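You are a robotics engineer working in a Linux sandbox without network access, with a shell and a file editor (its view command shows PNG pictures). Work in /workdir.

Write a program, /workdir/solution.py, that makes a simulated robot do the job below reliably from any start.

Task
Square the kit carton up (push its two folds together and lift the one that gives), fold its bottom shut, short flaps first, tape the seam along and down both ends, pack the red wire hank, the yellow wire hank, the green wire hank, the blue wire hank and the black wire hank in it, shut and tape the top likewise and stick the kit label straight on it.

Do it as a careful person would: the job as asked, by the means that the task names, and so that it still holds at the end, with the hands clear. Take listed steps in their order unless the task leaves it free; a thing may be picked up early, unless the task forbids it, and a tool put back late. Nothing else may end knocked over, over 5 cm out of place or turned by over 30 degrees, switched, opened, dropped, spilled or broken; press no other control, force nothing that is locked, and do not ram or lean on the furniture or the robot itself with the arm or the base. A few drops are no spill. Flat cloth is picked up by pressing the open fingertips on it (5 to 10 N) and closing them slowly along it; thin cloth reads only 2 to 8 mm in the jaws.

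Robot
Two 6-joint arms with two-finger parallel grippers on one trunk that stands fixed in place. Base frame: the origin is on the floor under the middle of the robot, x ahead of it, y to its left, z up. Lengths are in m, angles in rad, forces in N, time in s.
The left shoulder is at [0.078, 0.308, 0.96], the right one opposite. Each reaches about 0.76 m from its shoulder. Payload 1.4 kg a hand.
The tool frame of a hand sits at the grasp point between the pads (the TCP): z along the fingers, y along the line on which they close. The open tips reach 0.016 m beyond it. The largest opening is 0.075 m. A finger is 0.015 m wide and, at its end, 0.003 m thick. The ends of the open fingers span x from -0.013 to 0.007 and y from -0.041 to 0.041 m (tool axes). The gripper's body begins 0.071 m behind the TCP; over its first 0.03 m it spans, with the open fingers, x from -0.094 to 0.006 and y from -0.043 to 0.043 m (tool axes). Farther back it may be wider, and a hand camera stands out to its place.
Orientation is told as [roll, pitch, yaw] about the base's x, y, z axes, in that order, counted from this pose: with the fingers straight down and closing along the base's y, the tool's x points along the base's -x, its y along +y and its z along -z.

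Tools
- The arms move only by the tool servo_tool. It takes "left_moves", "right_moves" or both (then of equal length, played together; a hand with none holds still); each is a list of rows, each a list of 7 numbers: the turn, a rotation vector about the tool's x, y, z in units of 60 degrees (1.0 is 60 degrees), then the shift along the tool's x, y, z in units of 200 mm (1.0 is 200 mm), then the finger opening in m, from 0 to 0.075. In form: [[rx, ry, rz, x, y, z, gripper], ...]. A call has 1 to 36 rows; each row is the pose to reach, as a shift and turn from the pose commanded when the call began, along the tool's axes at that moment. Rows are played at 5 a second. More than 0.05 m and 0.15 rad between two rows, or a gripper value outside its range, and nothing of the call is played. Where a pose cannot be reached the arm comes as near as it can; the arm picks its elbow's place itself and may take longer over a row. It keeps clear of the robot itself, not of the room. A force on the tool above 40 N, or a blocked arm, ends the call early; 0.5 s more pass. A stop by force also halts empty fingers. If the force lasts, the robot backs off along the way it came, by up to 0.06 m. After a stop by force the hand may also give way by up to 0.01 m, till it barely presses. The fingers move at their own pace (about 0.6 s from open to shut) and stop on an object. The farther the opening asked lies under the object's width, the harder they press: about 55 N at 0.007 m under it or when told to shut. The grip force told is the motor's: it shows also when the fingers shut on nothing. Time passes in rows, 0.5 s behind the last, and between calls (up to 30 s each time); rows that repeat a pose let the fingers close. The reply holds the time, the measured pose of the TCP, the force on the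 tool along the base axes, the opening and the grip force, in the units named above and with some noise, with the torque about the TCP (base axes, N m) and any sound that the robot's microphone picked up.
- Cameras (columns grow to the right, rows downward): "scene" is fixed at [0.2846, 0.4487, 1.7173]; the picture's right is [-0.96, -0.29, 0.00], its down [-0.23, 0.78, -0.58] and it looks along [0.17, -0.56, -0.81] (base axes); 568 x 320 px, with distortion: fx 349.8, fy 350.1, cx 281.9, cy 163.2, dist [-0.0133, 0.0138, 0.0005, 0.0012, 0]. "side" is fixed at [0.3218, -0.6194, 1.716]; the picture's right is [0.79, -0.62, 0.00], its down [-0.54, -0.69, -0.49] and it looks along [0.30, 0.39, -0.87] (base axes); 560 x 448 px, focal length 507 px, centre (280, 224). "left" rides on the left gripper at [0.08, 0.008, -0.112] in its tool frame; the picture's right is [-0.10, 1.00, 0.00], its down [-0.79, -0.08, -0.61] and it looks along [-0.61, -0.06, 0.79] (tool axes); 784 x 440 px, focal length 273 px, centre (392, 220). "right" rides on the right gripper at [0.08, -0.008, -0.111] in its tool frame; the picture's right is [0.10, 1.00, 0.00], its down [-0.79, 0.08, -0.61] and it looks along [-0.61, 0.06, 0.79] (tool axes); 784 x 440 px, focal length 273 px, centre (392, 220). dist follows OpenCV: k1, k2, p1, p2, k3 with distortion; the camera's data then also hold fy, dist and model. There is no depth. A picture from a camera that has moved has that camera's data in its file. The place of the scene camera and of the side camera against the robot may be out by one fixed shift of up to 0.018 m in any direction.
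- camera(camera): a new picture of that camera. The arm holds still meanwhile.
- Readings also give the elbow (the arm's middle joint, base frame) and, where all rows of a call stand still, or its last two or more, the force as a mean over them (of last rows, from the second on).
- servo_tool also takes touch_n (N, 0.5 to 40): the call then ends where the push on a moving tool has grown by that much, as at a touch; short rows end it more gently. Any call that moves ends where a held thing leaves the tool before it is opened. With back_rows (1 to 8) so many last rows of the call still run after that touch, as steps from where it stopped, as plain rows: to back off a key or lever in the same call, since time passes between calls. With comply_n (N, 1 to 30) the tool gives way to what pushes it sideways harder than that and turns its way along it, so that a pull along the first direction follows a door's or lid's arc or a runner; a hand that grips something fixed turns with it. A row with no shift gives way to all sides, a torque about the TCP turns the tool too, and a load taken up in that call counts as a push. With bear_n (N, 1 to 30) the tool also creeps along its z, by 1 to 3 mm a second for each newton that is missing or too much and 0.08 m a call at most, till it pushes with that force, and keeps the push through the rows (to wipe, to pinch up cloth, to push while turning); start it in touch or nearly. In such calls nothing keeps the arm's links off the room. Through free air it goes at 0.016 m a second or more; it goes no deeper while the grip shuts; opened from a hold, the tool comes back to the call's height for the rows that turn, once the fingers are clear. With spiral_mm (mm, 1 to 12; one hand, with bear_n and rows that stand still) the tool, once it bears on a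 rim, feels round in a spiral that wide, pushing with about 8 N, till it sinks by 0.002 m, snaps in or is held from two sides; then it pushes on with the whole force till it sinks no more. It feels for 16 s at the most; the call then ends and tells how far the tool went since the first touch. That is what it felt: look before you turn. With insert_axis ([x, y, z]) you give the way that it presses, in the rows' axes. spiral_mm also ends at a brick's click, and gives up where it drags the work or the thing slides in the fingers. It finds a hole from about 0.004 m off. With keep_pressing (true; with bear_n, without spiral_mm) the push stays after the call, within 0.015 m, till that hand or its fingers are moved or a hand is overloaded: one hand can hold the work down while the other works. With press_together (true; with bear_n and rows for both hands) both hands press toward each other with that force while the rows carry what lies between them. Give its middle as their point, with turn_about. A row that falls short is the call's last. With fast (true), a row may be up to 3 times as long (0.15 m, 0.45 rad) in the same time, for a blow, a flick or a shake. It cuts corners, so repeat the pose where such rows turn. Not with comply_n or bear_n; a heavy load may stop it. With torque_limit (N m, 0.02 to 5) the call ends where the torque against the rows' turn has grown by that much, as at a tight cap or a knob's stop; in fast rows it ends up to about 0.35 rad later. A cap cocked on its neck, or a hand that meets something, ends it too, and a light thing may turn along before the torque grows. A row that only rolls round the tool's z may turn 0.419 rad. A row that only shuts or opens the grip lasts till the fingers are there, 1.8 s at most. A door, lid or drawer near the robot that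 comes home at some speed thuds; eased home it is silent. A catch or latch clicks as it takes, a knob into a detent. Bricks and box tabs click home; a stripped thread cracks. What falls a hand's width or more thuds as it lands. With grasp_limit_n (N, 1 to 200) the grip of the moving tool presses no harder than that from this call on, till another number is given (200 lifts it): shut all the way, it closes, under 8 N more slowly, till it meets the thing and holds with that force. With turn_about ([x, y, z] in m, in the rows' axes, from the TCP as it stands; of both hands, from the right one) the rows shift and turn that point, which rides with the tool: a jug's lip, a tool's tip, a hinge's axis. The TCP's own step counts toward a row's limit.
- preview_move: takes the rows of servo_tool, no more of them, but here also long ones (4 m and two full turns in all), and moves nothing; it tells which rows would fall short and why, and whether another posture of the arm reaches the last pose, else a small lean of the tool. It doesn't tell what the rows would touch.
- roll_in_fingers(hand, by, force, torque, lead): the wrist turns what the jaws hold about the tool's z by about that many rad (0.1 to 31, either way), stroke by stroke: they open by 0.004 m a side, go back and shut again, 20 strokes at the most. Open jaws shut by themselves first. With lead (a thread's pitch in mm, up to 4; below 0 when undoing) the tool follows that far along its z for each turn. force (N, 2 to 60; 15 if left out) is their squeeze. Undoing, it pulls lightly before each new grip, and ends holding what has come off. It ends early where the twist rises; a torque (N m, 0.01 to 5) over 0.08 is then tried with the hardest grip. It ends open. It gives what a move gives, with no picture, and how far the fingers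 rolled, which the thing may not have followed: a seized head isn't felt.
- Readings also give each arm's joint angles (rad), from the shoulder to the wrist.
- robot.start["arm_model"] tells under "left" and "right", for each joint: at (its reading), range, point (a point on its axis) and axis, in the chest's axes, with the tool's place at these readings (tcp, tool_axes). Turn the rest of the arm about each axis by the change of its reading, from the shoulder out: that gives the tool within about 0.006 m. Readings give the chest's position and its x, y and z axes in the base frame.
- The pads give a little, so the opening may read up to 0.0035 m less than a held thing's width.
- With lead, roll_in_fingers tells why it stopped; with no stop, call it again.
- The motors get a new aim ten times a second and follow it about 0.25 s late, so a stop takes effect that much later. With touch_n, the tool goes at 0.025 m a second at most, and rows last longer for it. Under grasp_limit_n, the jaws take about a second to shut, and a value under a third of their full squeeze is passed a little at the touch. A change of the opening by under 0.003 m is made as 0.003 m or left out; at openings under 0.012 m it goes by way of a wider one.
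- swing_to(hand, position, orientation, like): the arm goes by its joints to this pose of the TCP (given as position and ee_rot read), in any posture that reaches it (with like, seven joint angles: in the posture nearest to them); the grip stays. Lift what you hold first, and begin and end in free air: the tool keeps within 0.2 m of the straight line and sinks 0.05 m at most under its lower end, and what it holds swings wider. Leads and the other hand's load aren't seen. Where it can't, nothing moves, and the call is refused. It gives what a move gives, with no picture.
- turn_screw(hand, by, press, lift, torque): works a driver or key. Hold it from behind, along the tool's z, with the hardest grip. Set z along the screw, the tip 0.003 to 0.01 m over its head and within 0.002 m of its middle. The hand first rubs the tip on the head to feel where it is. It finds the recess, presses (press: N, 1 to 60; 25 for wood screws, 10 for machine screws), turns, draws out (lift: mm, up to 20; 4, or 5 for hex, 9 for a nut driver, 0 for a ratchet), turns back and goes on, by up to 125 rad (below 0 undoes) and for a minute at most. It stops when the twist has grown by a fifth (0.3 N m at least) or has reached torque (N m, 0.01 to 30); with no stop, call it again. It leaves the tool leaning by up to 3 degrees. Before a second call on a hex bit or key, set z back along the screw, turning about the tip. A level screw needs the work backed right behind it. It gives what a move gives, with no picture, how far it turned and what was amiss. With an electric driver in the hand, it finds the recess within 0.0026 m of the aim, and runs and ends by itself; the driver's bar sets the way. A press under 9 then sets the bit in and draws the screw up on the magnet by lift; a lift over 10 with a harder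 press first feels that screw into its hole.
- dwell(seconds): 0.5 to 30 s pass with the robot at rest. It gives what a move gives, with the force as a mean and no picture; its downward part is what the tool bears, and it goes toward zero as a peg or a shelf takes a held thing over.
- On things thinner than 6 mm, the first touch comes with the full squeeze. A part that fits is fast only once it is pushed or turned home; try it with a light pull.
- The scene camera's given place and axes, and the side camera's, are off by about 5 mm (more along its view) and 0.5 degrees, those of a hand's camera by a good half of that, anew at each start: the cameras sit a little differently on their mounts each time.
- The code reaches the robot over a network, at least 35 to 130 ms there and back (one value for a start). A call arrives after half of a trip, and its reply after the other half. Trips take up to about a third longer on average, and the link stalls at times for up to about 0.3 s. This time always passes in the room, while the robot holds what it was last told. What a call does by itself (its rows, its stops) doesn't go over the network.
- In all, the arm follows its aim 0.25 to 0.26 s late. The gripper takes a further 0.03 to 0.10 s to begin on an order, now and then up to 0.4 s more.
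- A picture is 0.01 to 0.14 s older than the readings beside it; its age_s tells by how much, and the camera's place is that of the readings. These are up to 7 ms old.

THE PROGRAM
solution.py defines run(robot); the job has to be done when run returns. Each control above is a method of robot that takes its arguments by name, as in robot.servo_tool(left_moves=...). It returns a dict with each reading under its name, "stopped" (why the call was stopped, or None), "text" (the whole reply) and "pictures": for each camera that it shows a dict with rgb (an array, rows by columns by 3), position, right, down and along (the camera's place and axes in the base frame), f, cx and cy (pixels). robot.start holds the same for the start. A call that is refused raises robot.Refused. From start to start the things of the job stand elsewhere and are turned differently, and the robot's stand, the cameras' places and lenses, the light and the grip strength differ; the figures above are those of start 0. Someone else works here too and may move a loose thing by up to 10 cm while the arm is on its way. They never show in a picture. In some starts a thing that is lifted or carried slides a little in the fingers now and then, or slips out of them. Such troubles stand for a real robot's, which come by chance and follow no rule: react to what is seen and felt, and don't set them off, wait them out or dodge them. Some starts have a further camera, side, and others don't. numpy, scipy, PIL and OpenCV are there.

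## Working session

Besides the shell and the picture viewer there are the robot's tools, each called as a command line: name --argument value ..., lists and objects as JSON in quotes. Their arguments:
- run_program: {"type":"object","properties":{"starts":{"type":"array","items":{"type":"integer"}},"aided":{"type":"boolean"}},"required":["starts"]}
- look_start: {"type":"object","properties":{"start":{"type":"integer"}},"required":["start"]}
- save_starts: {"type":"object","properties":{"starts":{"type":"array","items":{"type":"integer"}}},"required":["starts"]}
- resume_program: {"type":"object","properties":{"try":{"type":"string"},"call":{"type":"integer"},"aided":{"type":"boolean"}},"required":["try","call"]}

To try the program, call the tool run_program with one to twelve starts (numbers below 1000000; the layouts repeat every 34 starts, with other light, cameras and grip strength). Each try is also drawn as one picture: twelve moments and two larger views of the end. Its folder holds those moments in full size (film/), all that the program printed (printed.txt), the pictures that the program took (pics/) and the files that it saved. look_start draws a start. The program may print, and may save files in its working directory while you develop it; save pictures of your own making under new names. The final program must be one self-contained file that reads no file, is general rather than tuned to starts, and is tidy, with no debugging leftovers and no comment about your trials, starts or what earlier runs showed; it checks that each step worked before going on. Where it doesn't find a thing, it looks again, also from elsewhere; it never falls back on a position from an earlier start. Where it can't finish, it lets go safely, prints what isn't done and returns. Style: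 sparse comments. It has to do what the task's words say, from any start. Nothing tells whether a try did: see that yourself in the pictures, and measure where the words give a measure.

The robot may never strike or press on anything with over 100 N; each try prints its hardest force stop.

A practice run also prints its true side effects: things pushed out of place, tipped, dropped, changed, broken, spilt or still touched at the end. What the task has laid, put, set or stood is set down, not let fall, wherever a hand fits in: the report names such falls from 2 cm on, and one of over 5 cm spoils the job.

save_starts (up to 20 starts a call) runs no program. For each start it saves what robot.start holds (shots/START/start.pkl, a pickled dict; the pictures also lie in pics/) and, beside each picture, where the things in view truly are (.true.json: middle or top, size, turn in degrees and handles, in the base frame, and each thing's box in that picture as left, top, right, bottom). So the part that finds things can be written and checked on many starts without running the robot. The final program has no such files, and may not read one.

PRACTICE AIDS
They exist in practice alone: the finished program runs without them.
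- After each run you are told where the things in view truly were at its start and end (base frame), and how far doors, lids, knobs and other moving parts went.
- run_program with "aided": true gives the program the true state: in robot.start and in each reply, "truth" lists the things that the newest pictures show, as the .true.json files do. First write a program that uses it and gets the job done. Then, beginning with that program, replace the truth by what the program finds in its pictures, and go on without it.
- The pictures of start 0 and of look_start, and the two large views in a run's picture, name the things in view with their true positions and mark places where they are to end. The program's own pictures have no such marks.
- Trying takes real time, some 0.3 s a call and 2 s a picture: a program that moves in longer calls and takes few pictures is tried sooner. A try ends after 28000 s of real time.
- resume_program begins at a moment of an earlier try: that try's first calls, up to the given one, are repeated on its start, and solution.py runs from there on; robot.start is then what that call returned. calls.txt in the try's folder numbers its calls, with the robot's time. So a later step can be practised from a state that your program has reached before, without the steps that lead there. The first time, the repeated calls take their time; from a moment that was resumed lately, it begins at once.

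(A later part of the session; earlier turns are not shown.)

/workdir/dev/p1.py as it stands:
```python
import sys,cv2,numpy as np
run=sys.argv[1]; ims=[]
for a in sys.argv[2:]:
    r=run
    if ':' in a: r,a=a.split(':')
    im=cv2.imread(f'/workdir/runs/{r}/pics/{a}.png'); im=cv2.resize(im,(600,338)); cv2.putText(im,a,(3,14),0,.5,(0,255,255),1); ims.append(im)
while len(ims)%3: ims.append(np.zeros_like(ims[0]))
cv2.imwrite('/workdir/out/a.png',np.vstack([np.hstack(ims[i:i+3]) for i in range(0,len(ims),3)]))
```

View /workdir/out/b.png

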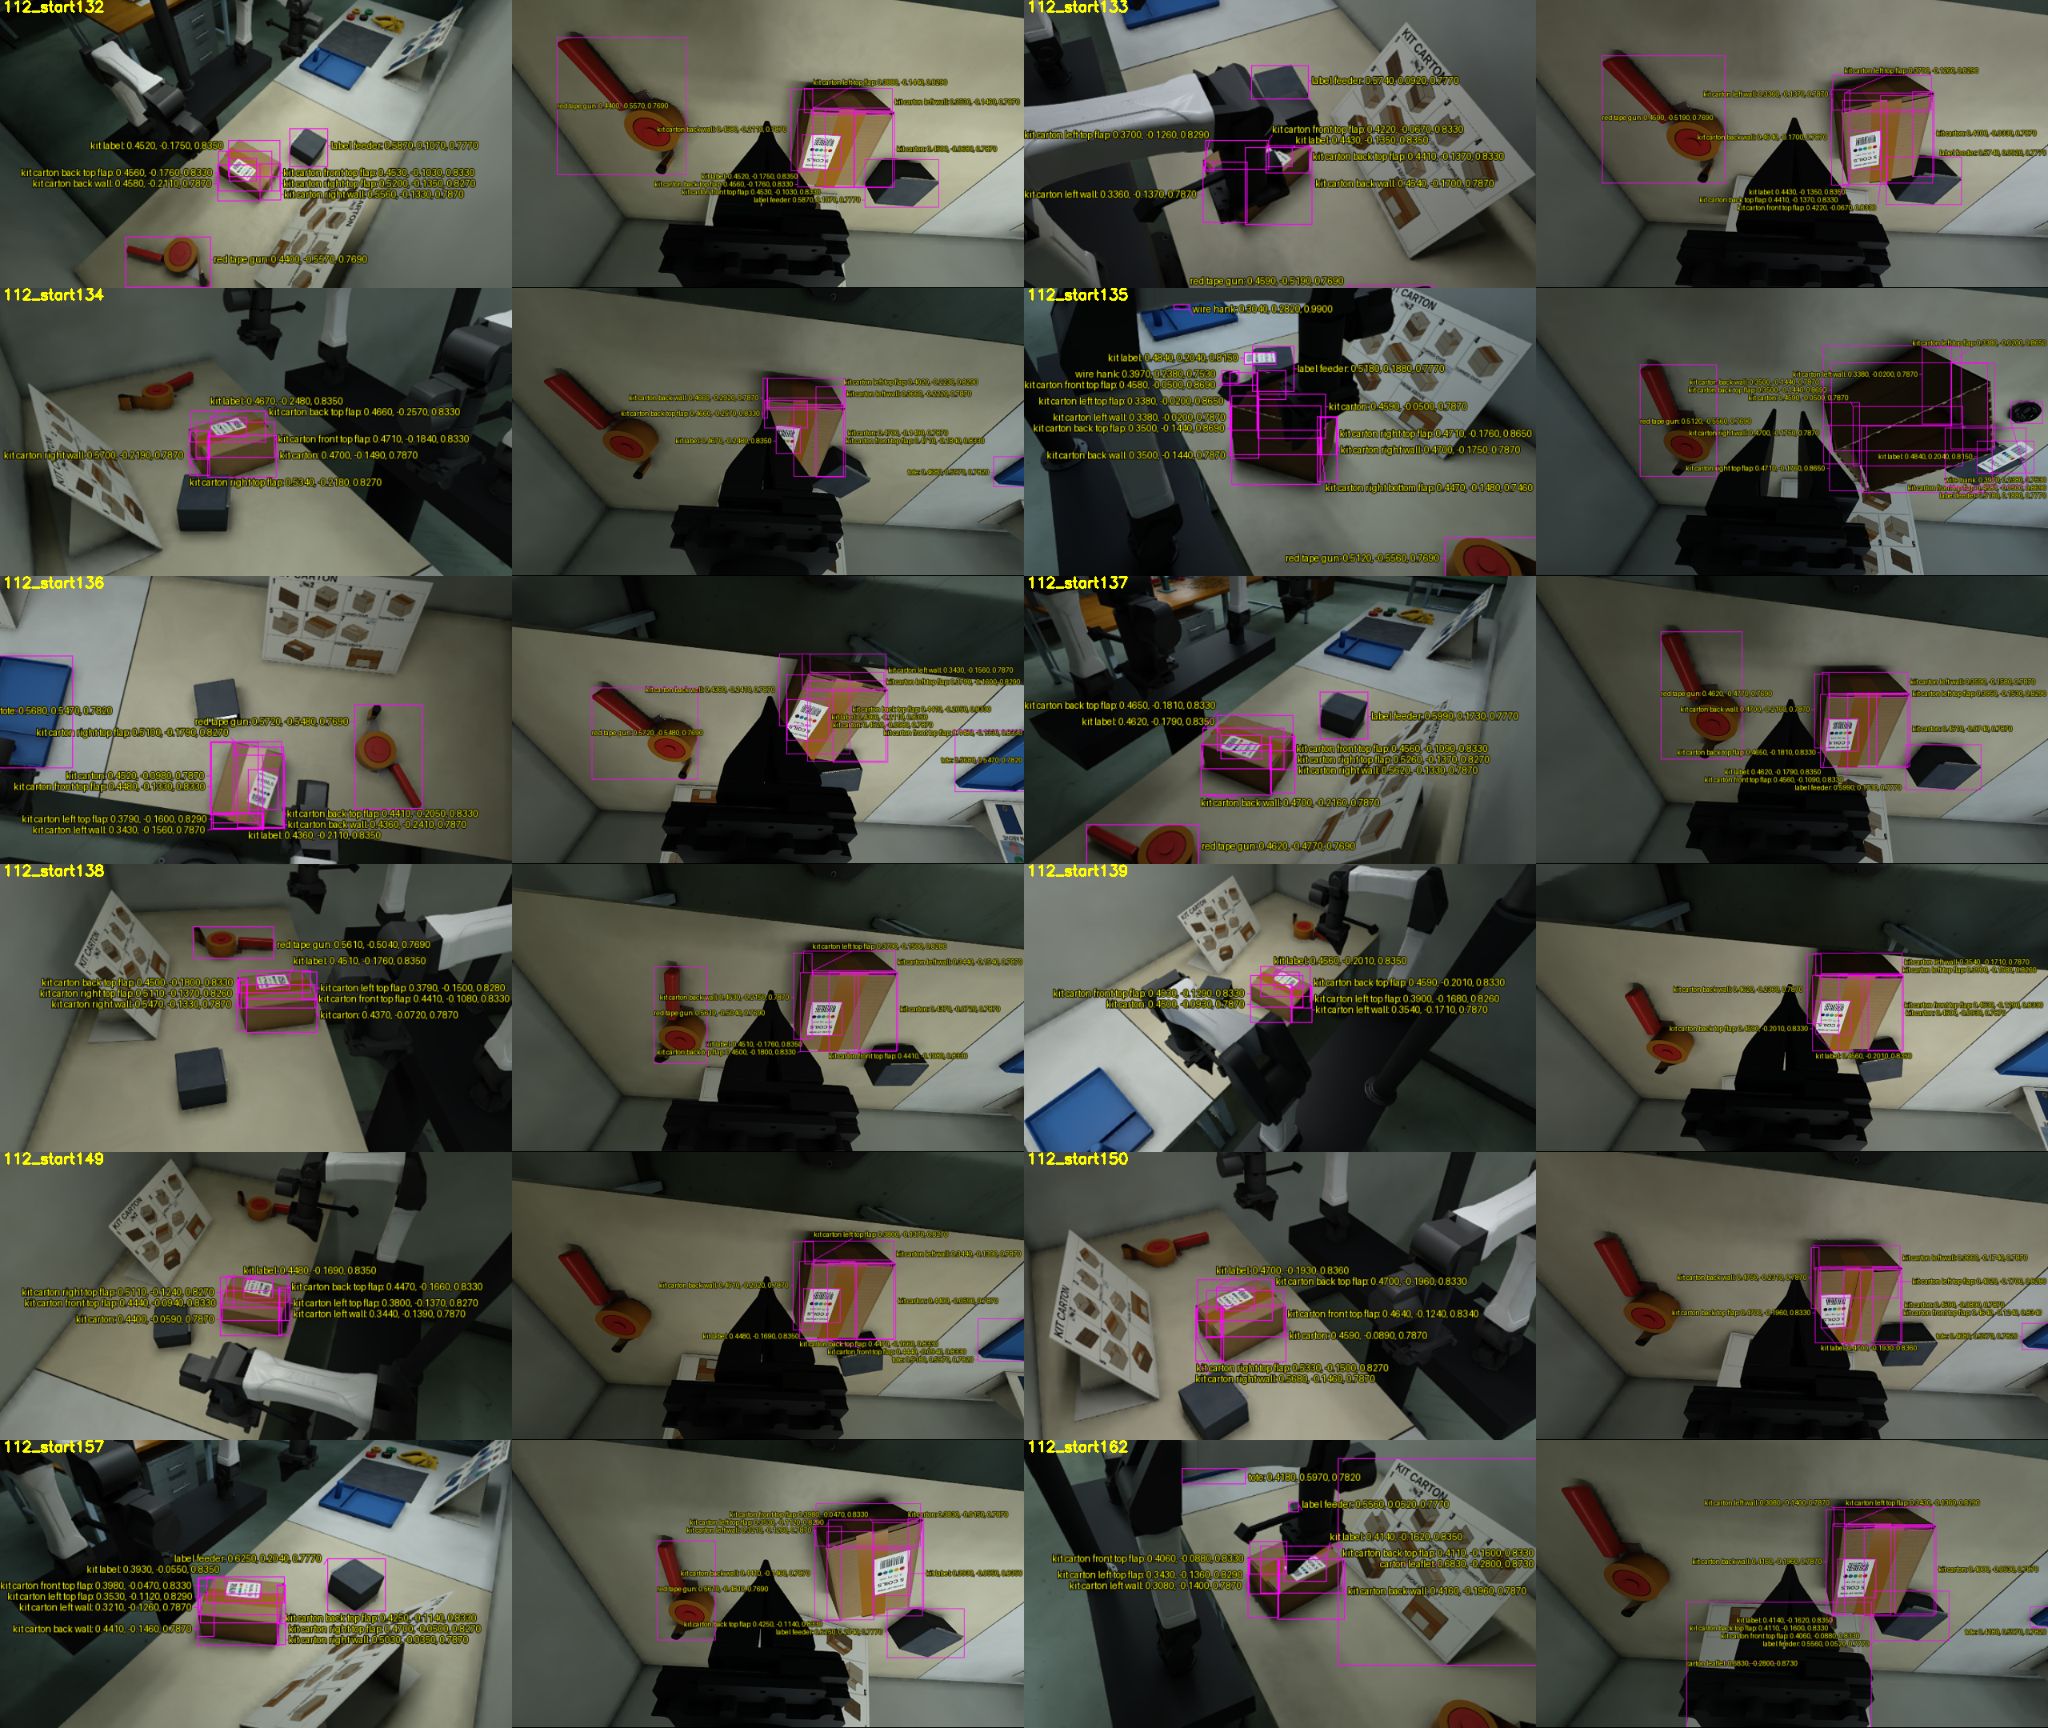

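View /workdir/out/c.png

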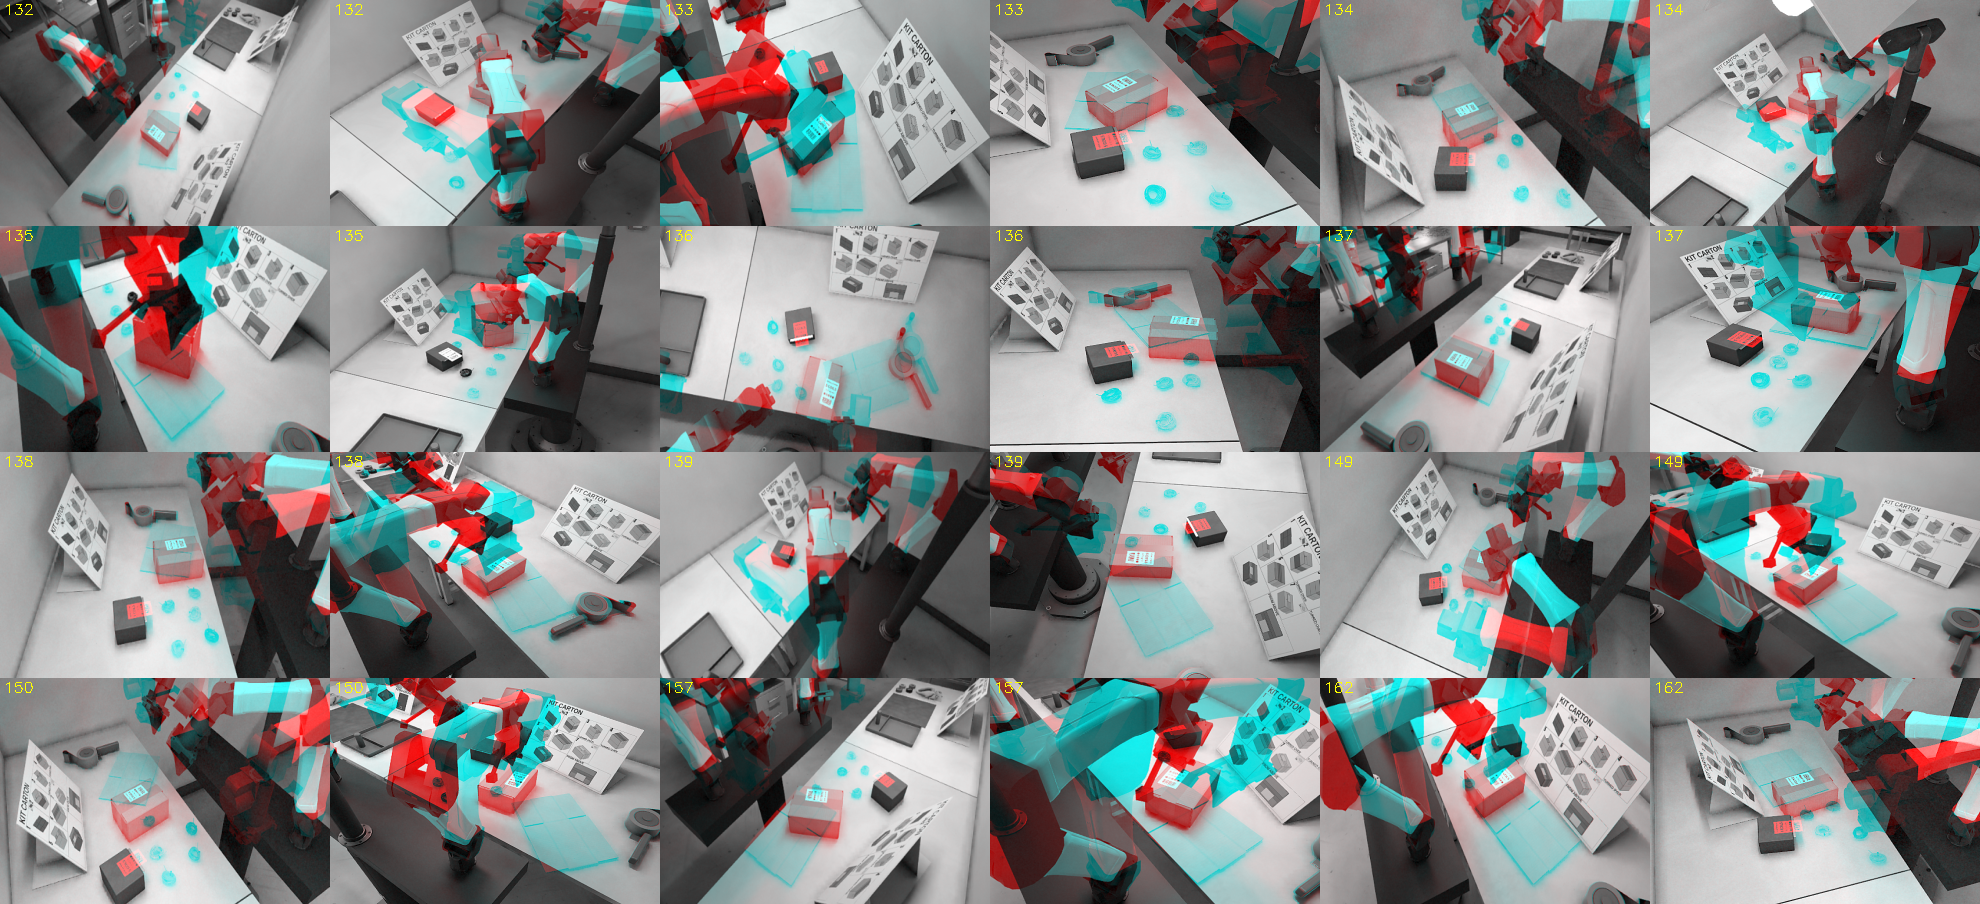

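View /workdir/out/a.png

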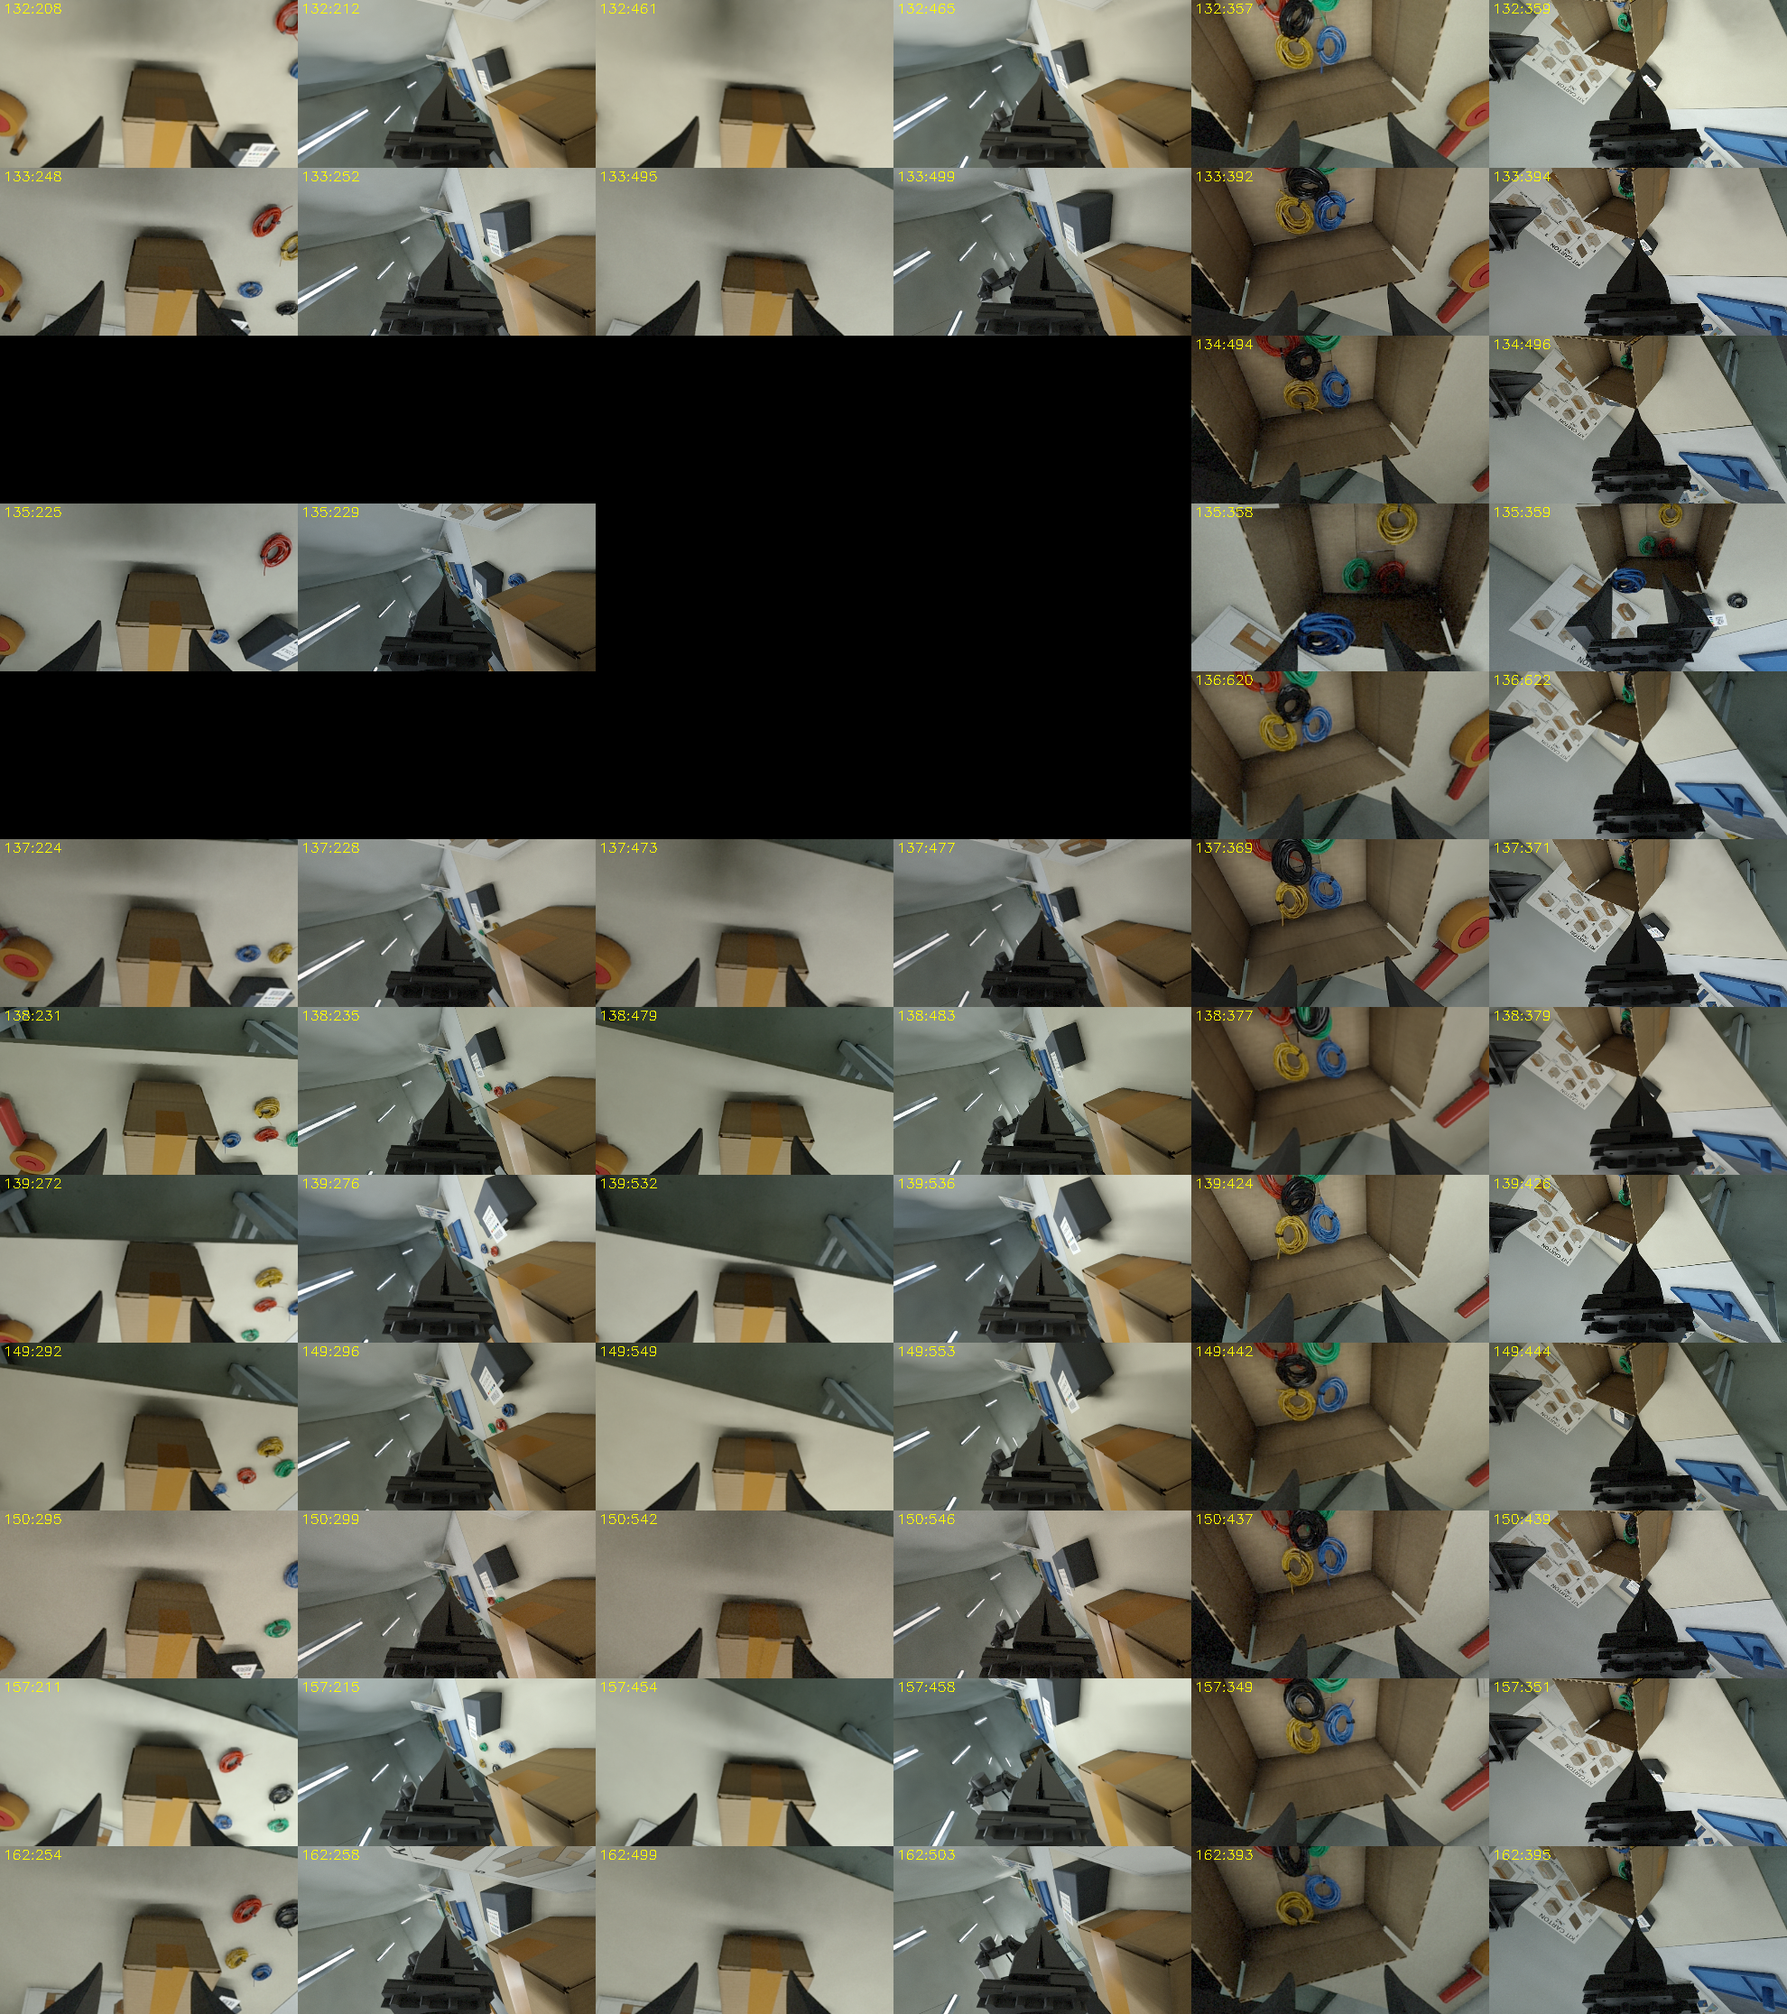

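```bash
cd /workdir; sed -n 660,935p src/job.py
```

```text
    def find_flaps(self, pair, angles):
        """Find the box again, each flap of that pair at about one of these angles."""
        shapes = [copy(self.eyes.carton) for _ in range(4)]
        for shape, both in zip(shapes, product(angles, angles)):
            shape.state[pair] = rad(both)
        self.overlook(shapes[0].origin, 0.27)
        if not self.eyes.find_carton(shapes):
            self.locate(*shapes)

    def gun_pose(self, gun, up=0.0):
        return gun.origin + gun.axes @ GRIP + up * Z, gun.axes @ on_handle()

    def carry_gun(self, goal):
        """Take the gun to that waypoint, drawn in wherever it would brush the leaflet."""
        R, way = self.right, []
        for q in np.linspace(R.goal, R.arm.ik(goal[0], R.arm.eased(*goal[:2]))[0], 7)[1:-1]:
            p, rot = R.arm.tcp(q)
            rollers = p + (np.array([ROLLER, ROLLER * Z]) - GRIP) @ on_handle() @ rot.T
            way.append((p - min(short_of(self.eyes.from_leaflet(rollers), 0.08), 0.12) * X, rot, None))
        self.rig.travel({R: [*way, goal]})

    def has_gun(self):
        return 0.016 < self.right.opening < 0.028

    def lift_gun(self):
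        """Grip it by its handle and lift it; gives the hand's lean on it and where its butt showed."""
        rig, eyes, R = self.rig, self.eyes, self.right
        for attempt in range(8):
            gun = eyes.gun
            rig.travel({R: [(*self.gun_pose(gun, 0.13), OPEN)]})
            rig.settle(R)
            if not eyes.see_fixture('gun', eyes.find_gun):
                rig.travel({R: [self.gaze(R, gun.origin + 0.05 * (attempt % 3 - 1) * Y, 0.33)]})
                eyes.see_fixture('gun', eyes.find_gun)
                continue
            print('gun moved', eyes.gun.state - gun.state)
            if gun.gap(eyes.gun) > 0.02:
                continue
            p, rot = self.gun_pose(eyes.gun, 0.2)
            if R.arm.ik(p, R.arm.eased(p, rot))[1] < -0.02:
                self.drag(R, at_height(eyes.gun.origin, TABLE + 0.054), 9, eyes.carton.blocks(), SAFE)
                eyes.see_fixture('gun', eyes.find_gun)
                self.gun_astray = True
                continue
            if not self.gun_rest or not self.gun_astray and self.gun_rest.gap(eyes.gun) > 0.035:
                self.gun_rest = eyes.gun
            rig.go(R, *self.gun_pose(eyes.gun, 0.06))
            rig.settle(R)
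            rig.go(R, *self.gun_pose(eyes.gun), step=0.015)
            rig.go(R, g=0, hold=3)
            if not self.has_gun():
                rig.go(R, g=OPEN, hold=3)
                rig.go(R, R.p + 0.1 * Z)
                continue
            butt = eyes.butt()
            ahead, _, up = (R.pos - eyes.gun.origin) @ eyes.gun.axes
            grip, lean = vec(ahead, GRIP[1], up + 0.0035), np.degrees(np.arcsin(R.rot[:, 2] @ eyes.gun.axes[:, 0]))
            # jaws that come down askew turn the gun part of the way toward their own lean
            lean -= 0.4 * short_of(3, np.degrees(np.arcsin(abs(R.rot[2, 1]))))
            self.to_roller = ROLLER - grip
            R.weight = 4.5, on_handle(lean).T @ (vec(-0.005, -0.01, 0.026) - grip)
            rig.go(R, R.p + 0.2 * Z)
            if self.has_gun():
                return lean, butt
            self.put_gun_back()
        raise Failed('the tape gun cannot be gripped')

    def take_gun(self):
        """Bring the gun over the box; lay it back and grip anew if it slides in the fingers."""
        for _ in range(6):
            lean, butt = self.lift_gun()
            self.gun_hand = on_handle(lean)
            self.carry_gun(self.roller_pose(0.13, 0.02, 28))
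            slid = self.eyes.butt() - butt
            print('slid', slid, lean)
            if self.has_gun() and np.less(np.abs(slid), (32, 18)).all():
                self.gun_hand = on_handle(lean + slid[0] / 8)
                return
            self.put_gun_back()
        raise Failed('the tape gun does not stay in the fingers')

    def put_gun_back(self):
        rig, R = self.rig, self.right
        p, rot = self.gun_pose(self.gun_rest)
        self.carry_gun((p + 0.24 * Z, rot, None))
        rig.travel({R: [(p + 0.12 * Z, rot, None)]})
        if self.has_gun():
            rig.go(R, p + 0.02 * Z)
            rig.settle(R)
            rig.go(R, p - 0.002 * Z, step=0.005)
        R.weight, self.gun_astray = None, not self.has_gun()
        if not self.gun_astray:
            rig.go(R, p, hold=2)
            rig.go(R, g=0.06, hold=3)
        rig.go(R, p + 0.12 * Z, g=0.06)

    def roller_pose(self, along, up, tilt, down=0, ahead=0, aside=0.0):
        """Waypoint with the gun's roller on the seam, pressing down and ahead with these forces."""
        c, s, w = self.lid()
        e1, e2 = leaning(s, tilt), leaning(s, tilt + 90)
        G, force = np.column_stack([e1, e2, cross(e1, e2)]), ahead * s - down * Z
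        lever = G @ self.to_roller
        return c + along * s + (aside + self.trim - roller_drift(along)) * w + (0.012 + up) * Z - lever, G @ self.gun_hand, None, np.r_[force, cross(lever, force)]

    def roller(self):
        """Where the roller is, in the terms of roller_pose: along, aside and up."""
        c, s, w = self.lid()
        p = np.array([s, w, Z]) @ (self.right.pos + self.right.rot @ self.gun_hand.T @ self.to_roller - c)
        return p + vec(0, roller_drift(p[0]), -0.012)

    def roll(self, *poses, **options):
        """Move the roller through these poses and steer it back toward the seam; gives what was heard."""
        self.rig.heard = ''
        self.rig.move({self.right: [self.roller_pose(*pose) for pose in poses]}, **{'step': 0.008, **options})
        print('roller', self.roller())
        self.trim = np.clip(self.trim - 0.5 * self.roller()[1], -0.012, 0.012)
        return self.rig.heard

    def tape_far_half(self, push):
        """Stick the end on the far wall, roll up it and onto the seam. True if tape is heard to run off there."""
        rig, box, L, R, s = self.rig, self.eyes.carton, self.left, self.right, self.lid()[1]
        self.trim = 0
        rig.move({R: [self.roller_pose(0.13, -0.066, 17)]}, step=0.02)
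        rig.settle(R)
        self.hold_down(0.35)
        self.roll((0.112, -0.066, 17), (0.112, -0.066, 17, 0, -push, -0.004), step=0.006, hold=3)
        self.roll((0.112, -0.03, 20, -1.5, -push))
        box.state[:2] += np.clip(self.roller()[0] - 0.112, -0.05, 0) * s[:2]
        held = L.pos
        self.roll((0.112, -0.018, 21, -2), (0.115, 0.012, 25), (0.096, 0.012, 25))
        self.trim = 0
        heard = self.roll((0.094, 0.003, 25, 3), (0.09, 0, 25, 7, 0, 0.002))
        if self.roller()[2] < -0.012:
            return False
        heard += self.roll((0.07, 0, 26, 7, -2), (0.045, 0, 29, 7, -2), (0.042, 0, 29, 7, 0))
        box.state[:2] += (L.pos - held) @ s * s[:2]
        return 'rip' in heard

    def tape_near_half(self, push):
        """Make way with the left hand, roll on and down the near wall, and tip the blade in."""
        rig, L, R = self.rig, self.left, self.right
        rig.move({L: [self.bar(-0.015, 0.022), self.bar(0.05, 0.022), self.bar(0.05, 0.004), self.bar(0.05, 0, 3)]}, step=0.015)
        self.hold_down()
        self.roll((0.01, 0, 33, 7, -2))
        self.roll((-0.03, 0, 39, 7, -2))
        self.roll((-0.075, 0, 46, 7, -2))
        edge = -0.125
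        self.roll((-0.095, 0, 49, 4, -2), (edge, 0.002, 50, 0, -1.5))
        while self.roller()[0] > -0.124 and edge > -0.15:
            edge -= 0.007
            self.roll((edge, 0.002, 50, 0, -1.5))
        rig.move({L: [self.bar(0.05, 0.02), self.bar(0, 0.02, along=-0.02), self.bar(0, 0.004, along=-0.02), self.bar(0, 0, 3, -0.02)]}, step=0.015)
        self.hold_down(-0.3)
        self.trim = 0
        self.roll((edge + 0.003, -0.022, 50, 2, -1), (-0.112, -0.026, 50, 2, 1, 0.003), (-0.112, -0.028, 50, 1, push - 1, 0.008))
        for up in (-0.046, -0.068):
            self.roll((-0.112, up, 50, 2, push, 0.008))
        for tilt in (38, 33, 28):
            if 'snap' in self.roll((-0.112, -0.068, tilt, 0, push - 1, -0.006), swing=0.04, hold=2):
                break
        rig.move({R: [self.roller_pose(-0.135, -0.062, 38), self.roller_pose(-0.135, 0.03, 30)]}, step=0.02)
        self.let_go_of_lid()

    def tail_tint(self, view, end):
        """How much redder that end wall is under the seam than beside it."""
        c, s, w = self.lid()
        wall = np.array([[c + 0.1 * end * s + b * w - d * Z for d in np.linspace(0.015, 0.033, 12)] for b in np.linspace(-0.05, 0.05, 41)])
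        redness = view.sample(view.redness, view.project(wall)).mean(1)
        print('tail', redness[16:25].mean() - np.percentile(redness, 25))
        return redness[16:25].mean() - np.percentile(redness, 25)

    def seam_taped(self):
        """True if the lid is shut and tape shows all along the seam."""
        eyes, (L, R), (c, s, w) = self.eyes, self.hands, self.lid()
        self.fly({R: (c - 0.17 * s - 0.04 * w + 0.1 * Z, facing(s, 10), OPEN), L: self.gaze(L, c + 0.06 * w)}, c[2] + 0.08)
        if not eyes.see_carton(eyes.carton):
            return False
        c, s, w = self.lid()
        seam = np.array([c + a * s + b * w for a in np.linspace(-0.09, 0.09, 19) for b in (-0.008, 0.008)])
        covered = np.any([view.shows('tape', seam) for view in eyes.views.values()], 0).mean()
        print('cover', covered)
        return covered > 0.9

    def ends_taped(self):
        """True if the tape also shows down both end walls."""
        rig, eyes, (L, R), (c, s, w) = self.rig, self.eyes, self.hands, self.lid()
        if self.tail_tint(eyes.views['right'], -1) < 0.14:
            return False
        sidelong = tool_axes(leaning(turn(Z, rad(67)) @ s, 74), x=s) @ turn(Z, rad(28))
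        above = c + 0.07 * s - 0.04 * w + 0.13 * Z, sidelong, 0
        beyond = c + 0.18 * s + 0.075 * Z
        beyond -= min(short_of(eyes.from_leaflet(beyond + hand_points(0) @ sidelong.T), 0.005), 0.04) * s
        rig.travel({L: [self.home(L)], R: [above, (beyond, sidelong, 0)]}, hold=2)
        view = eyes.look('right')[0]
        rig.travel({R: [above, self.home(R)]})
        return self.tail_tint(view, 1) > 0.05

    def seal(self):
        rig, eyes, L, R = self.rig, self.eyes, self.left, self.right
        shut = False
        for push in (6, 6.5, 7, 7, 7):
            self.take_gun()
            if self.tape_far_half(push):
                self.tape_near_half(push)
                self.put_gun_back()
                if self.seam_taped():
                    shut = True
                    if self.ends_taped():
                        return
            else:
                self.roll((self.roller()[0] + 0.005, 0.04, 28), step=0.02)
                self.put_gun_back()
                if eyes.see_carton(eyes.carton, most=0.35) and norm(eyes.carton.origin - self.spot) < 0.025:
                    continue
                self.let_go_of_lid()
            if shut:
                self.overlook(eyes.carton.origin, 0.27)
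                self.locate()
                self.carry_box(self.spot, seam_at(R, self.spot, eyes.carton.sealed), exactly=True)
                self.fly({L: self.bar(-0.015, 0.06), R: self.home(R)}, self.hinge_height() + 0.08)
                rig.move({L: [self.bar(-0.015, 0.005), self.bar(-0.015, 0, 3)]}, step=0.015)
                self.hold_down()
            else:
                self.find_flaps([5, 7], (45, 10))
                self.fold_long()
        raise Failed('the tape does not lie as it should')

    def tip_over(self):
        """Hang the box between two fingertips, so that it swings onto its far end wall, and set it down."""
        rig, eyes = self.rig, self.eyes

        def through(*steps, **options):
            rig.move({h: [at_wall(h, middle, ahead, *more) for middle, *more in steps] for h in self.hands}, **options)
        for _ in range(5):
            if eyes.carton.rest == 'on end':
                return
            c, ahead, across = self.lid()
            if not self.confirm({h: at_wall(h, c - 0.06 * ahead + 0.05 * Z, ahead, 0.06) for h in self.hands}):
                continue
            c, ahead, across = self.lid()
            start = at_height(c, TABLE + 0.102) - 0.06 * ahead
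            end = at_height(c, TABLE + 0.158) + max(-0.025, eyes.front + 0.1 - c[0]) * ahead
            through((start, 0.02))
            rig.settle(*self.hands)
            through((start,), (start, 0, 8), step=0.006, hold=2)
            through((start + 0.05 * Z + 0.015 * ahead, 0, 8), (start + 0.09 * Z + 0.025 * ahead, 0, 8),
                    (start + 0.122 * Z + 0.025 * ahead, 0, 8), (end + 0.06 * Z + 0.015 * ahead, 0, 8), step=0.012, hold=3)
            through((end + 0.02 * Z + 0.015 * ahead, 0, 8), (end, 0, 8), step=0.008)
            through((end, 0, 1), (end, 0.025), (end + 0.09 * Z, 0.06), step=0.015)
            self.locate(Carton('on end', end, heading(across), sealed=True, give=(2, 4, 4)), eyes.carton)
        raise Failed('the box cannot be turned over')

    def set_upright(self):
        """Take the box that lies on its end wall by the upper flap and stand it on its bottom."""
        rig, L, R = self.rig, self.left, self.right
        for _ in range(5):
            box = self.eyes.carton
            if box.rest == 'upright':
                return
            u, v = -box.axes.T[:2]

            def pitch(angle):
                return turn(u, -rad(angle)) @ tool_axes(v * np.cos(rad(10)) - u * np.sin(rad(10)), x=u)
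            grip = at_height(box.origin, TABLE + 0.205) + 0.01 * u - 0.097 * v
            back = -0.05 * pitch(25)[:, 2]
            if not self.confirm({L: (vec(0.36, 0.15, 1.02), DOWN, None), R: (grip + back + 0.06 * u + 0.04 * Z, pitch(40), 0.05)}):
                continue
            rig.go(R, grip + back, pitch(25))
            rig.settle(R)
            rig.go(R, grip)
            rig.go(R, g=0, hold=4)
            out = L.arm.outward(self.berth)
            top = at_height(self.berth, TABLE + 0.147) + 0.102 * out
            hang = turn(Z, heading(out) - heading(v)) @ pitch(90)
            rig.move({R: [(grip + 0.05 * Z + 0.03 * v, pitch(45), 0), (grip + 0.04 * Z + 0.08 * v, pitch(80), 0), (top + 0.08 * Z, hang, 0)]})
            rig.go(R, top, step=0.01)
```

```bash
cd /workdir/runs; for r in 112_start136 112_start157 112_start134; do echo $r; ls $r; grep -v "servo_tool$\|camera$" $r/calls.txt | cut -c1-200; ls $r/pics/*.png | xargs -n1 basename | sed 's/.png//; s/_left/L/; s/_right/R/; s/_scene/s/; s/_side/d/' | grep -v "[sd]" | tr '\n' ' '; echo; done
```

```text
112_start136
calls.txt
film
film.png
pics
printed.txt
solution.py
163 232.3 s swing_to
170 253.0 s dwell
195 284.0 s swing_to
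207 300.4 s dwell
263 370.1 s swing_to
320 444.8 s swing_to
347 488.4 s swing_to
595 869.5 s dwell
000L 000R 002L 003R 006L 007R 010L 011R 014L 015R 018L 019R 028L 036L 045L 049L 056L 064L 073L 078L 093L 100L 106L 113L 121L 123L 124R 133L 134R 138L 139R 148L 149R 153L 154R 162L 163R 168L 169R 202L 203R 207L 208R 220L 221R 226L 227R 241L 242R 246L 247R 257L 258R 262L 263R 276L 277R 283L 284R 296L 297R 303L 304R 312R 315R 335L 336R 342L 343R 351R 355R 377L 378R 384L 385R 389L 390R 398L 399R 403L 404R 417L 418R 423L 424R 432R 435R 471L 472R 476R 479L 480R 490L 491R 495L 496R 506L 507R 513L 519L 520R 528L 533L 537L 546L 547R 555L 560L 566L 567R 575L 579L 583L 588L 590L 591R 599L 604L 611L 612R 620L 622L 623R 637L 638R 642L 643R 654L 655R 659L 660R 674L 675R 679L 680R 688R 691R 725L 726R 730R 733L 734R 737L 738R 746L 747R 756L 757R 765L 766R 769L 770R 777L 778R 781L 782R 
112_start157
calls.txt
film
film.png
pics
printed.txt
solution.py
54 81.6 s swing_to
59 100.6 s dwell
83 130.2 s swing_to
94 145.9 s dwell
331 524.3 s dwell
447 693.3 s swing_to
457 709.8 s swing_to
000L 000R 002L 003R 006L 007R 010L 011R 014L 015R 018L 019R 026L 027R 036L 037R 041L 042R 076L 077R 081L 082R 094L 095R 100L 101R 115L 116R 120L 121R 133L 134R 138L 139R 152L 153R 159L 160R 168R 172R 210L 211R 215R 219L 220R 229L 230R 234L 235R 245L 246R 252L 257L 260L 261R 269L 273L 279L 280R 288L 293L 300L 301R 309L 314L 321L 322R 330L 333L 340L 341R 349L 351L 352R 366L 367R 371L 372R 382L 383R 387L 388R 401L 402R 407L 408R 415R 418R 453L 454R 458R 461L 462R 465L 466R 472L 473R 482L 483R 492L 493R 496L 497R 504L 505R 508L 509R 
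112_start134
calls.txt
film
film.png
pics
printed.txt
solution.py
166 242.2 s dwell
201 287.3 s dwell
470 712.0 s dwell
000L 000R 002L 003R 006L 007R 010L 011R 014L 015R 018L 019R 028L 044L 051L 064L 070L 078L 088L 090L 091R 100L 101R 105L 106R 115L 116R 120L 121R 130L 131R 135L 136R 145L 146R 150L 151R 160L 161R 165L 166R 196L 197R 201L 202R 214L 215R 219L 220R 233L 234R 238L 239R 249L 250R 254L 255R 270L 271R 277L 278R 286R 289R 327L 328R 332R 335L 336R 346L 347R 351L 352R 362L 363R 370L 376L 377R 385L 388L 395L 396R 404L 407L 412L 417L 420L 423L 428L 432L 436L 439L 445L 446R 454L 457L 463L 464R 472L 475L 478L 485L 486R 494L 496L 497R 511L 512R 516L 517R 527L 528R 532L 533R 547L 548R 553L 554R 561R 564R 600L 601R 605R 608L 609R 612L 613R 620L 621R 630L 631R 639L 640R 643L 644R 651L 652R 655L 656R 
```

```bash
cd /workdir/dev; A=112_start134; B=112_start136; python p1.py $A 328_right 332_right 601_right 605_right $B:472_right $B:476_right $B:726_right $B:730_right $B:312_right $B:315_right $B:335_left $B:336_right $B:351_right $B:355_right $B:377_left $B:378_right $B:432_right $B:435_right; sed -n 300,350p ../runs/$B/calls.txt | tr '\n' ';' | sed 's/ s servo_tool//g'
```

```text
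300 424.6;301 424.7 s camera;302 424.8 s camera;303 424.9 s camera;304 424.9 s camera;305 426.2;306 427.2;307 428.2;308 428.2 s camera;309 428.3 s camera;310 428.4 s camera;311 428.5 s camera;312 430.2;313 431.3;314 432.3;315 434.5;316 435.9;317 436.0 s camera;318 438.4;319 444.0;320 444.8 s swing_to;321 444.8 s camera;322 446.7;323 447.6;324 448.6;325 449.8;326 452.4;327 454.1;328 457.1;329 458.5;330 461.0;331 462.4;332 468.0;333 469.6;334 471.4;335 472.3;336 473.3;337 475.1;338 476.2;339 478.0;340 479.8;341 479.9 s camera;342 479.9 s camera;343 480.0 s camera;344 480.1 s camera;345 483.4;346 487.6;347 488.4 s swing_to;348 488.4 s camera;349 488.5 s camera;350 488.7 s camera;
```

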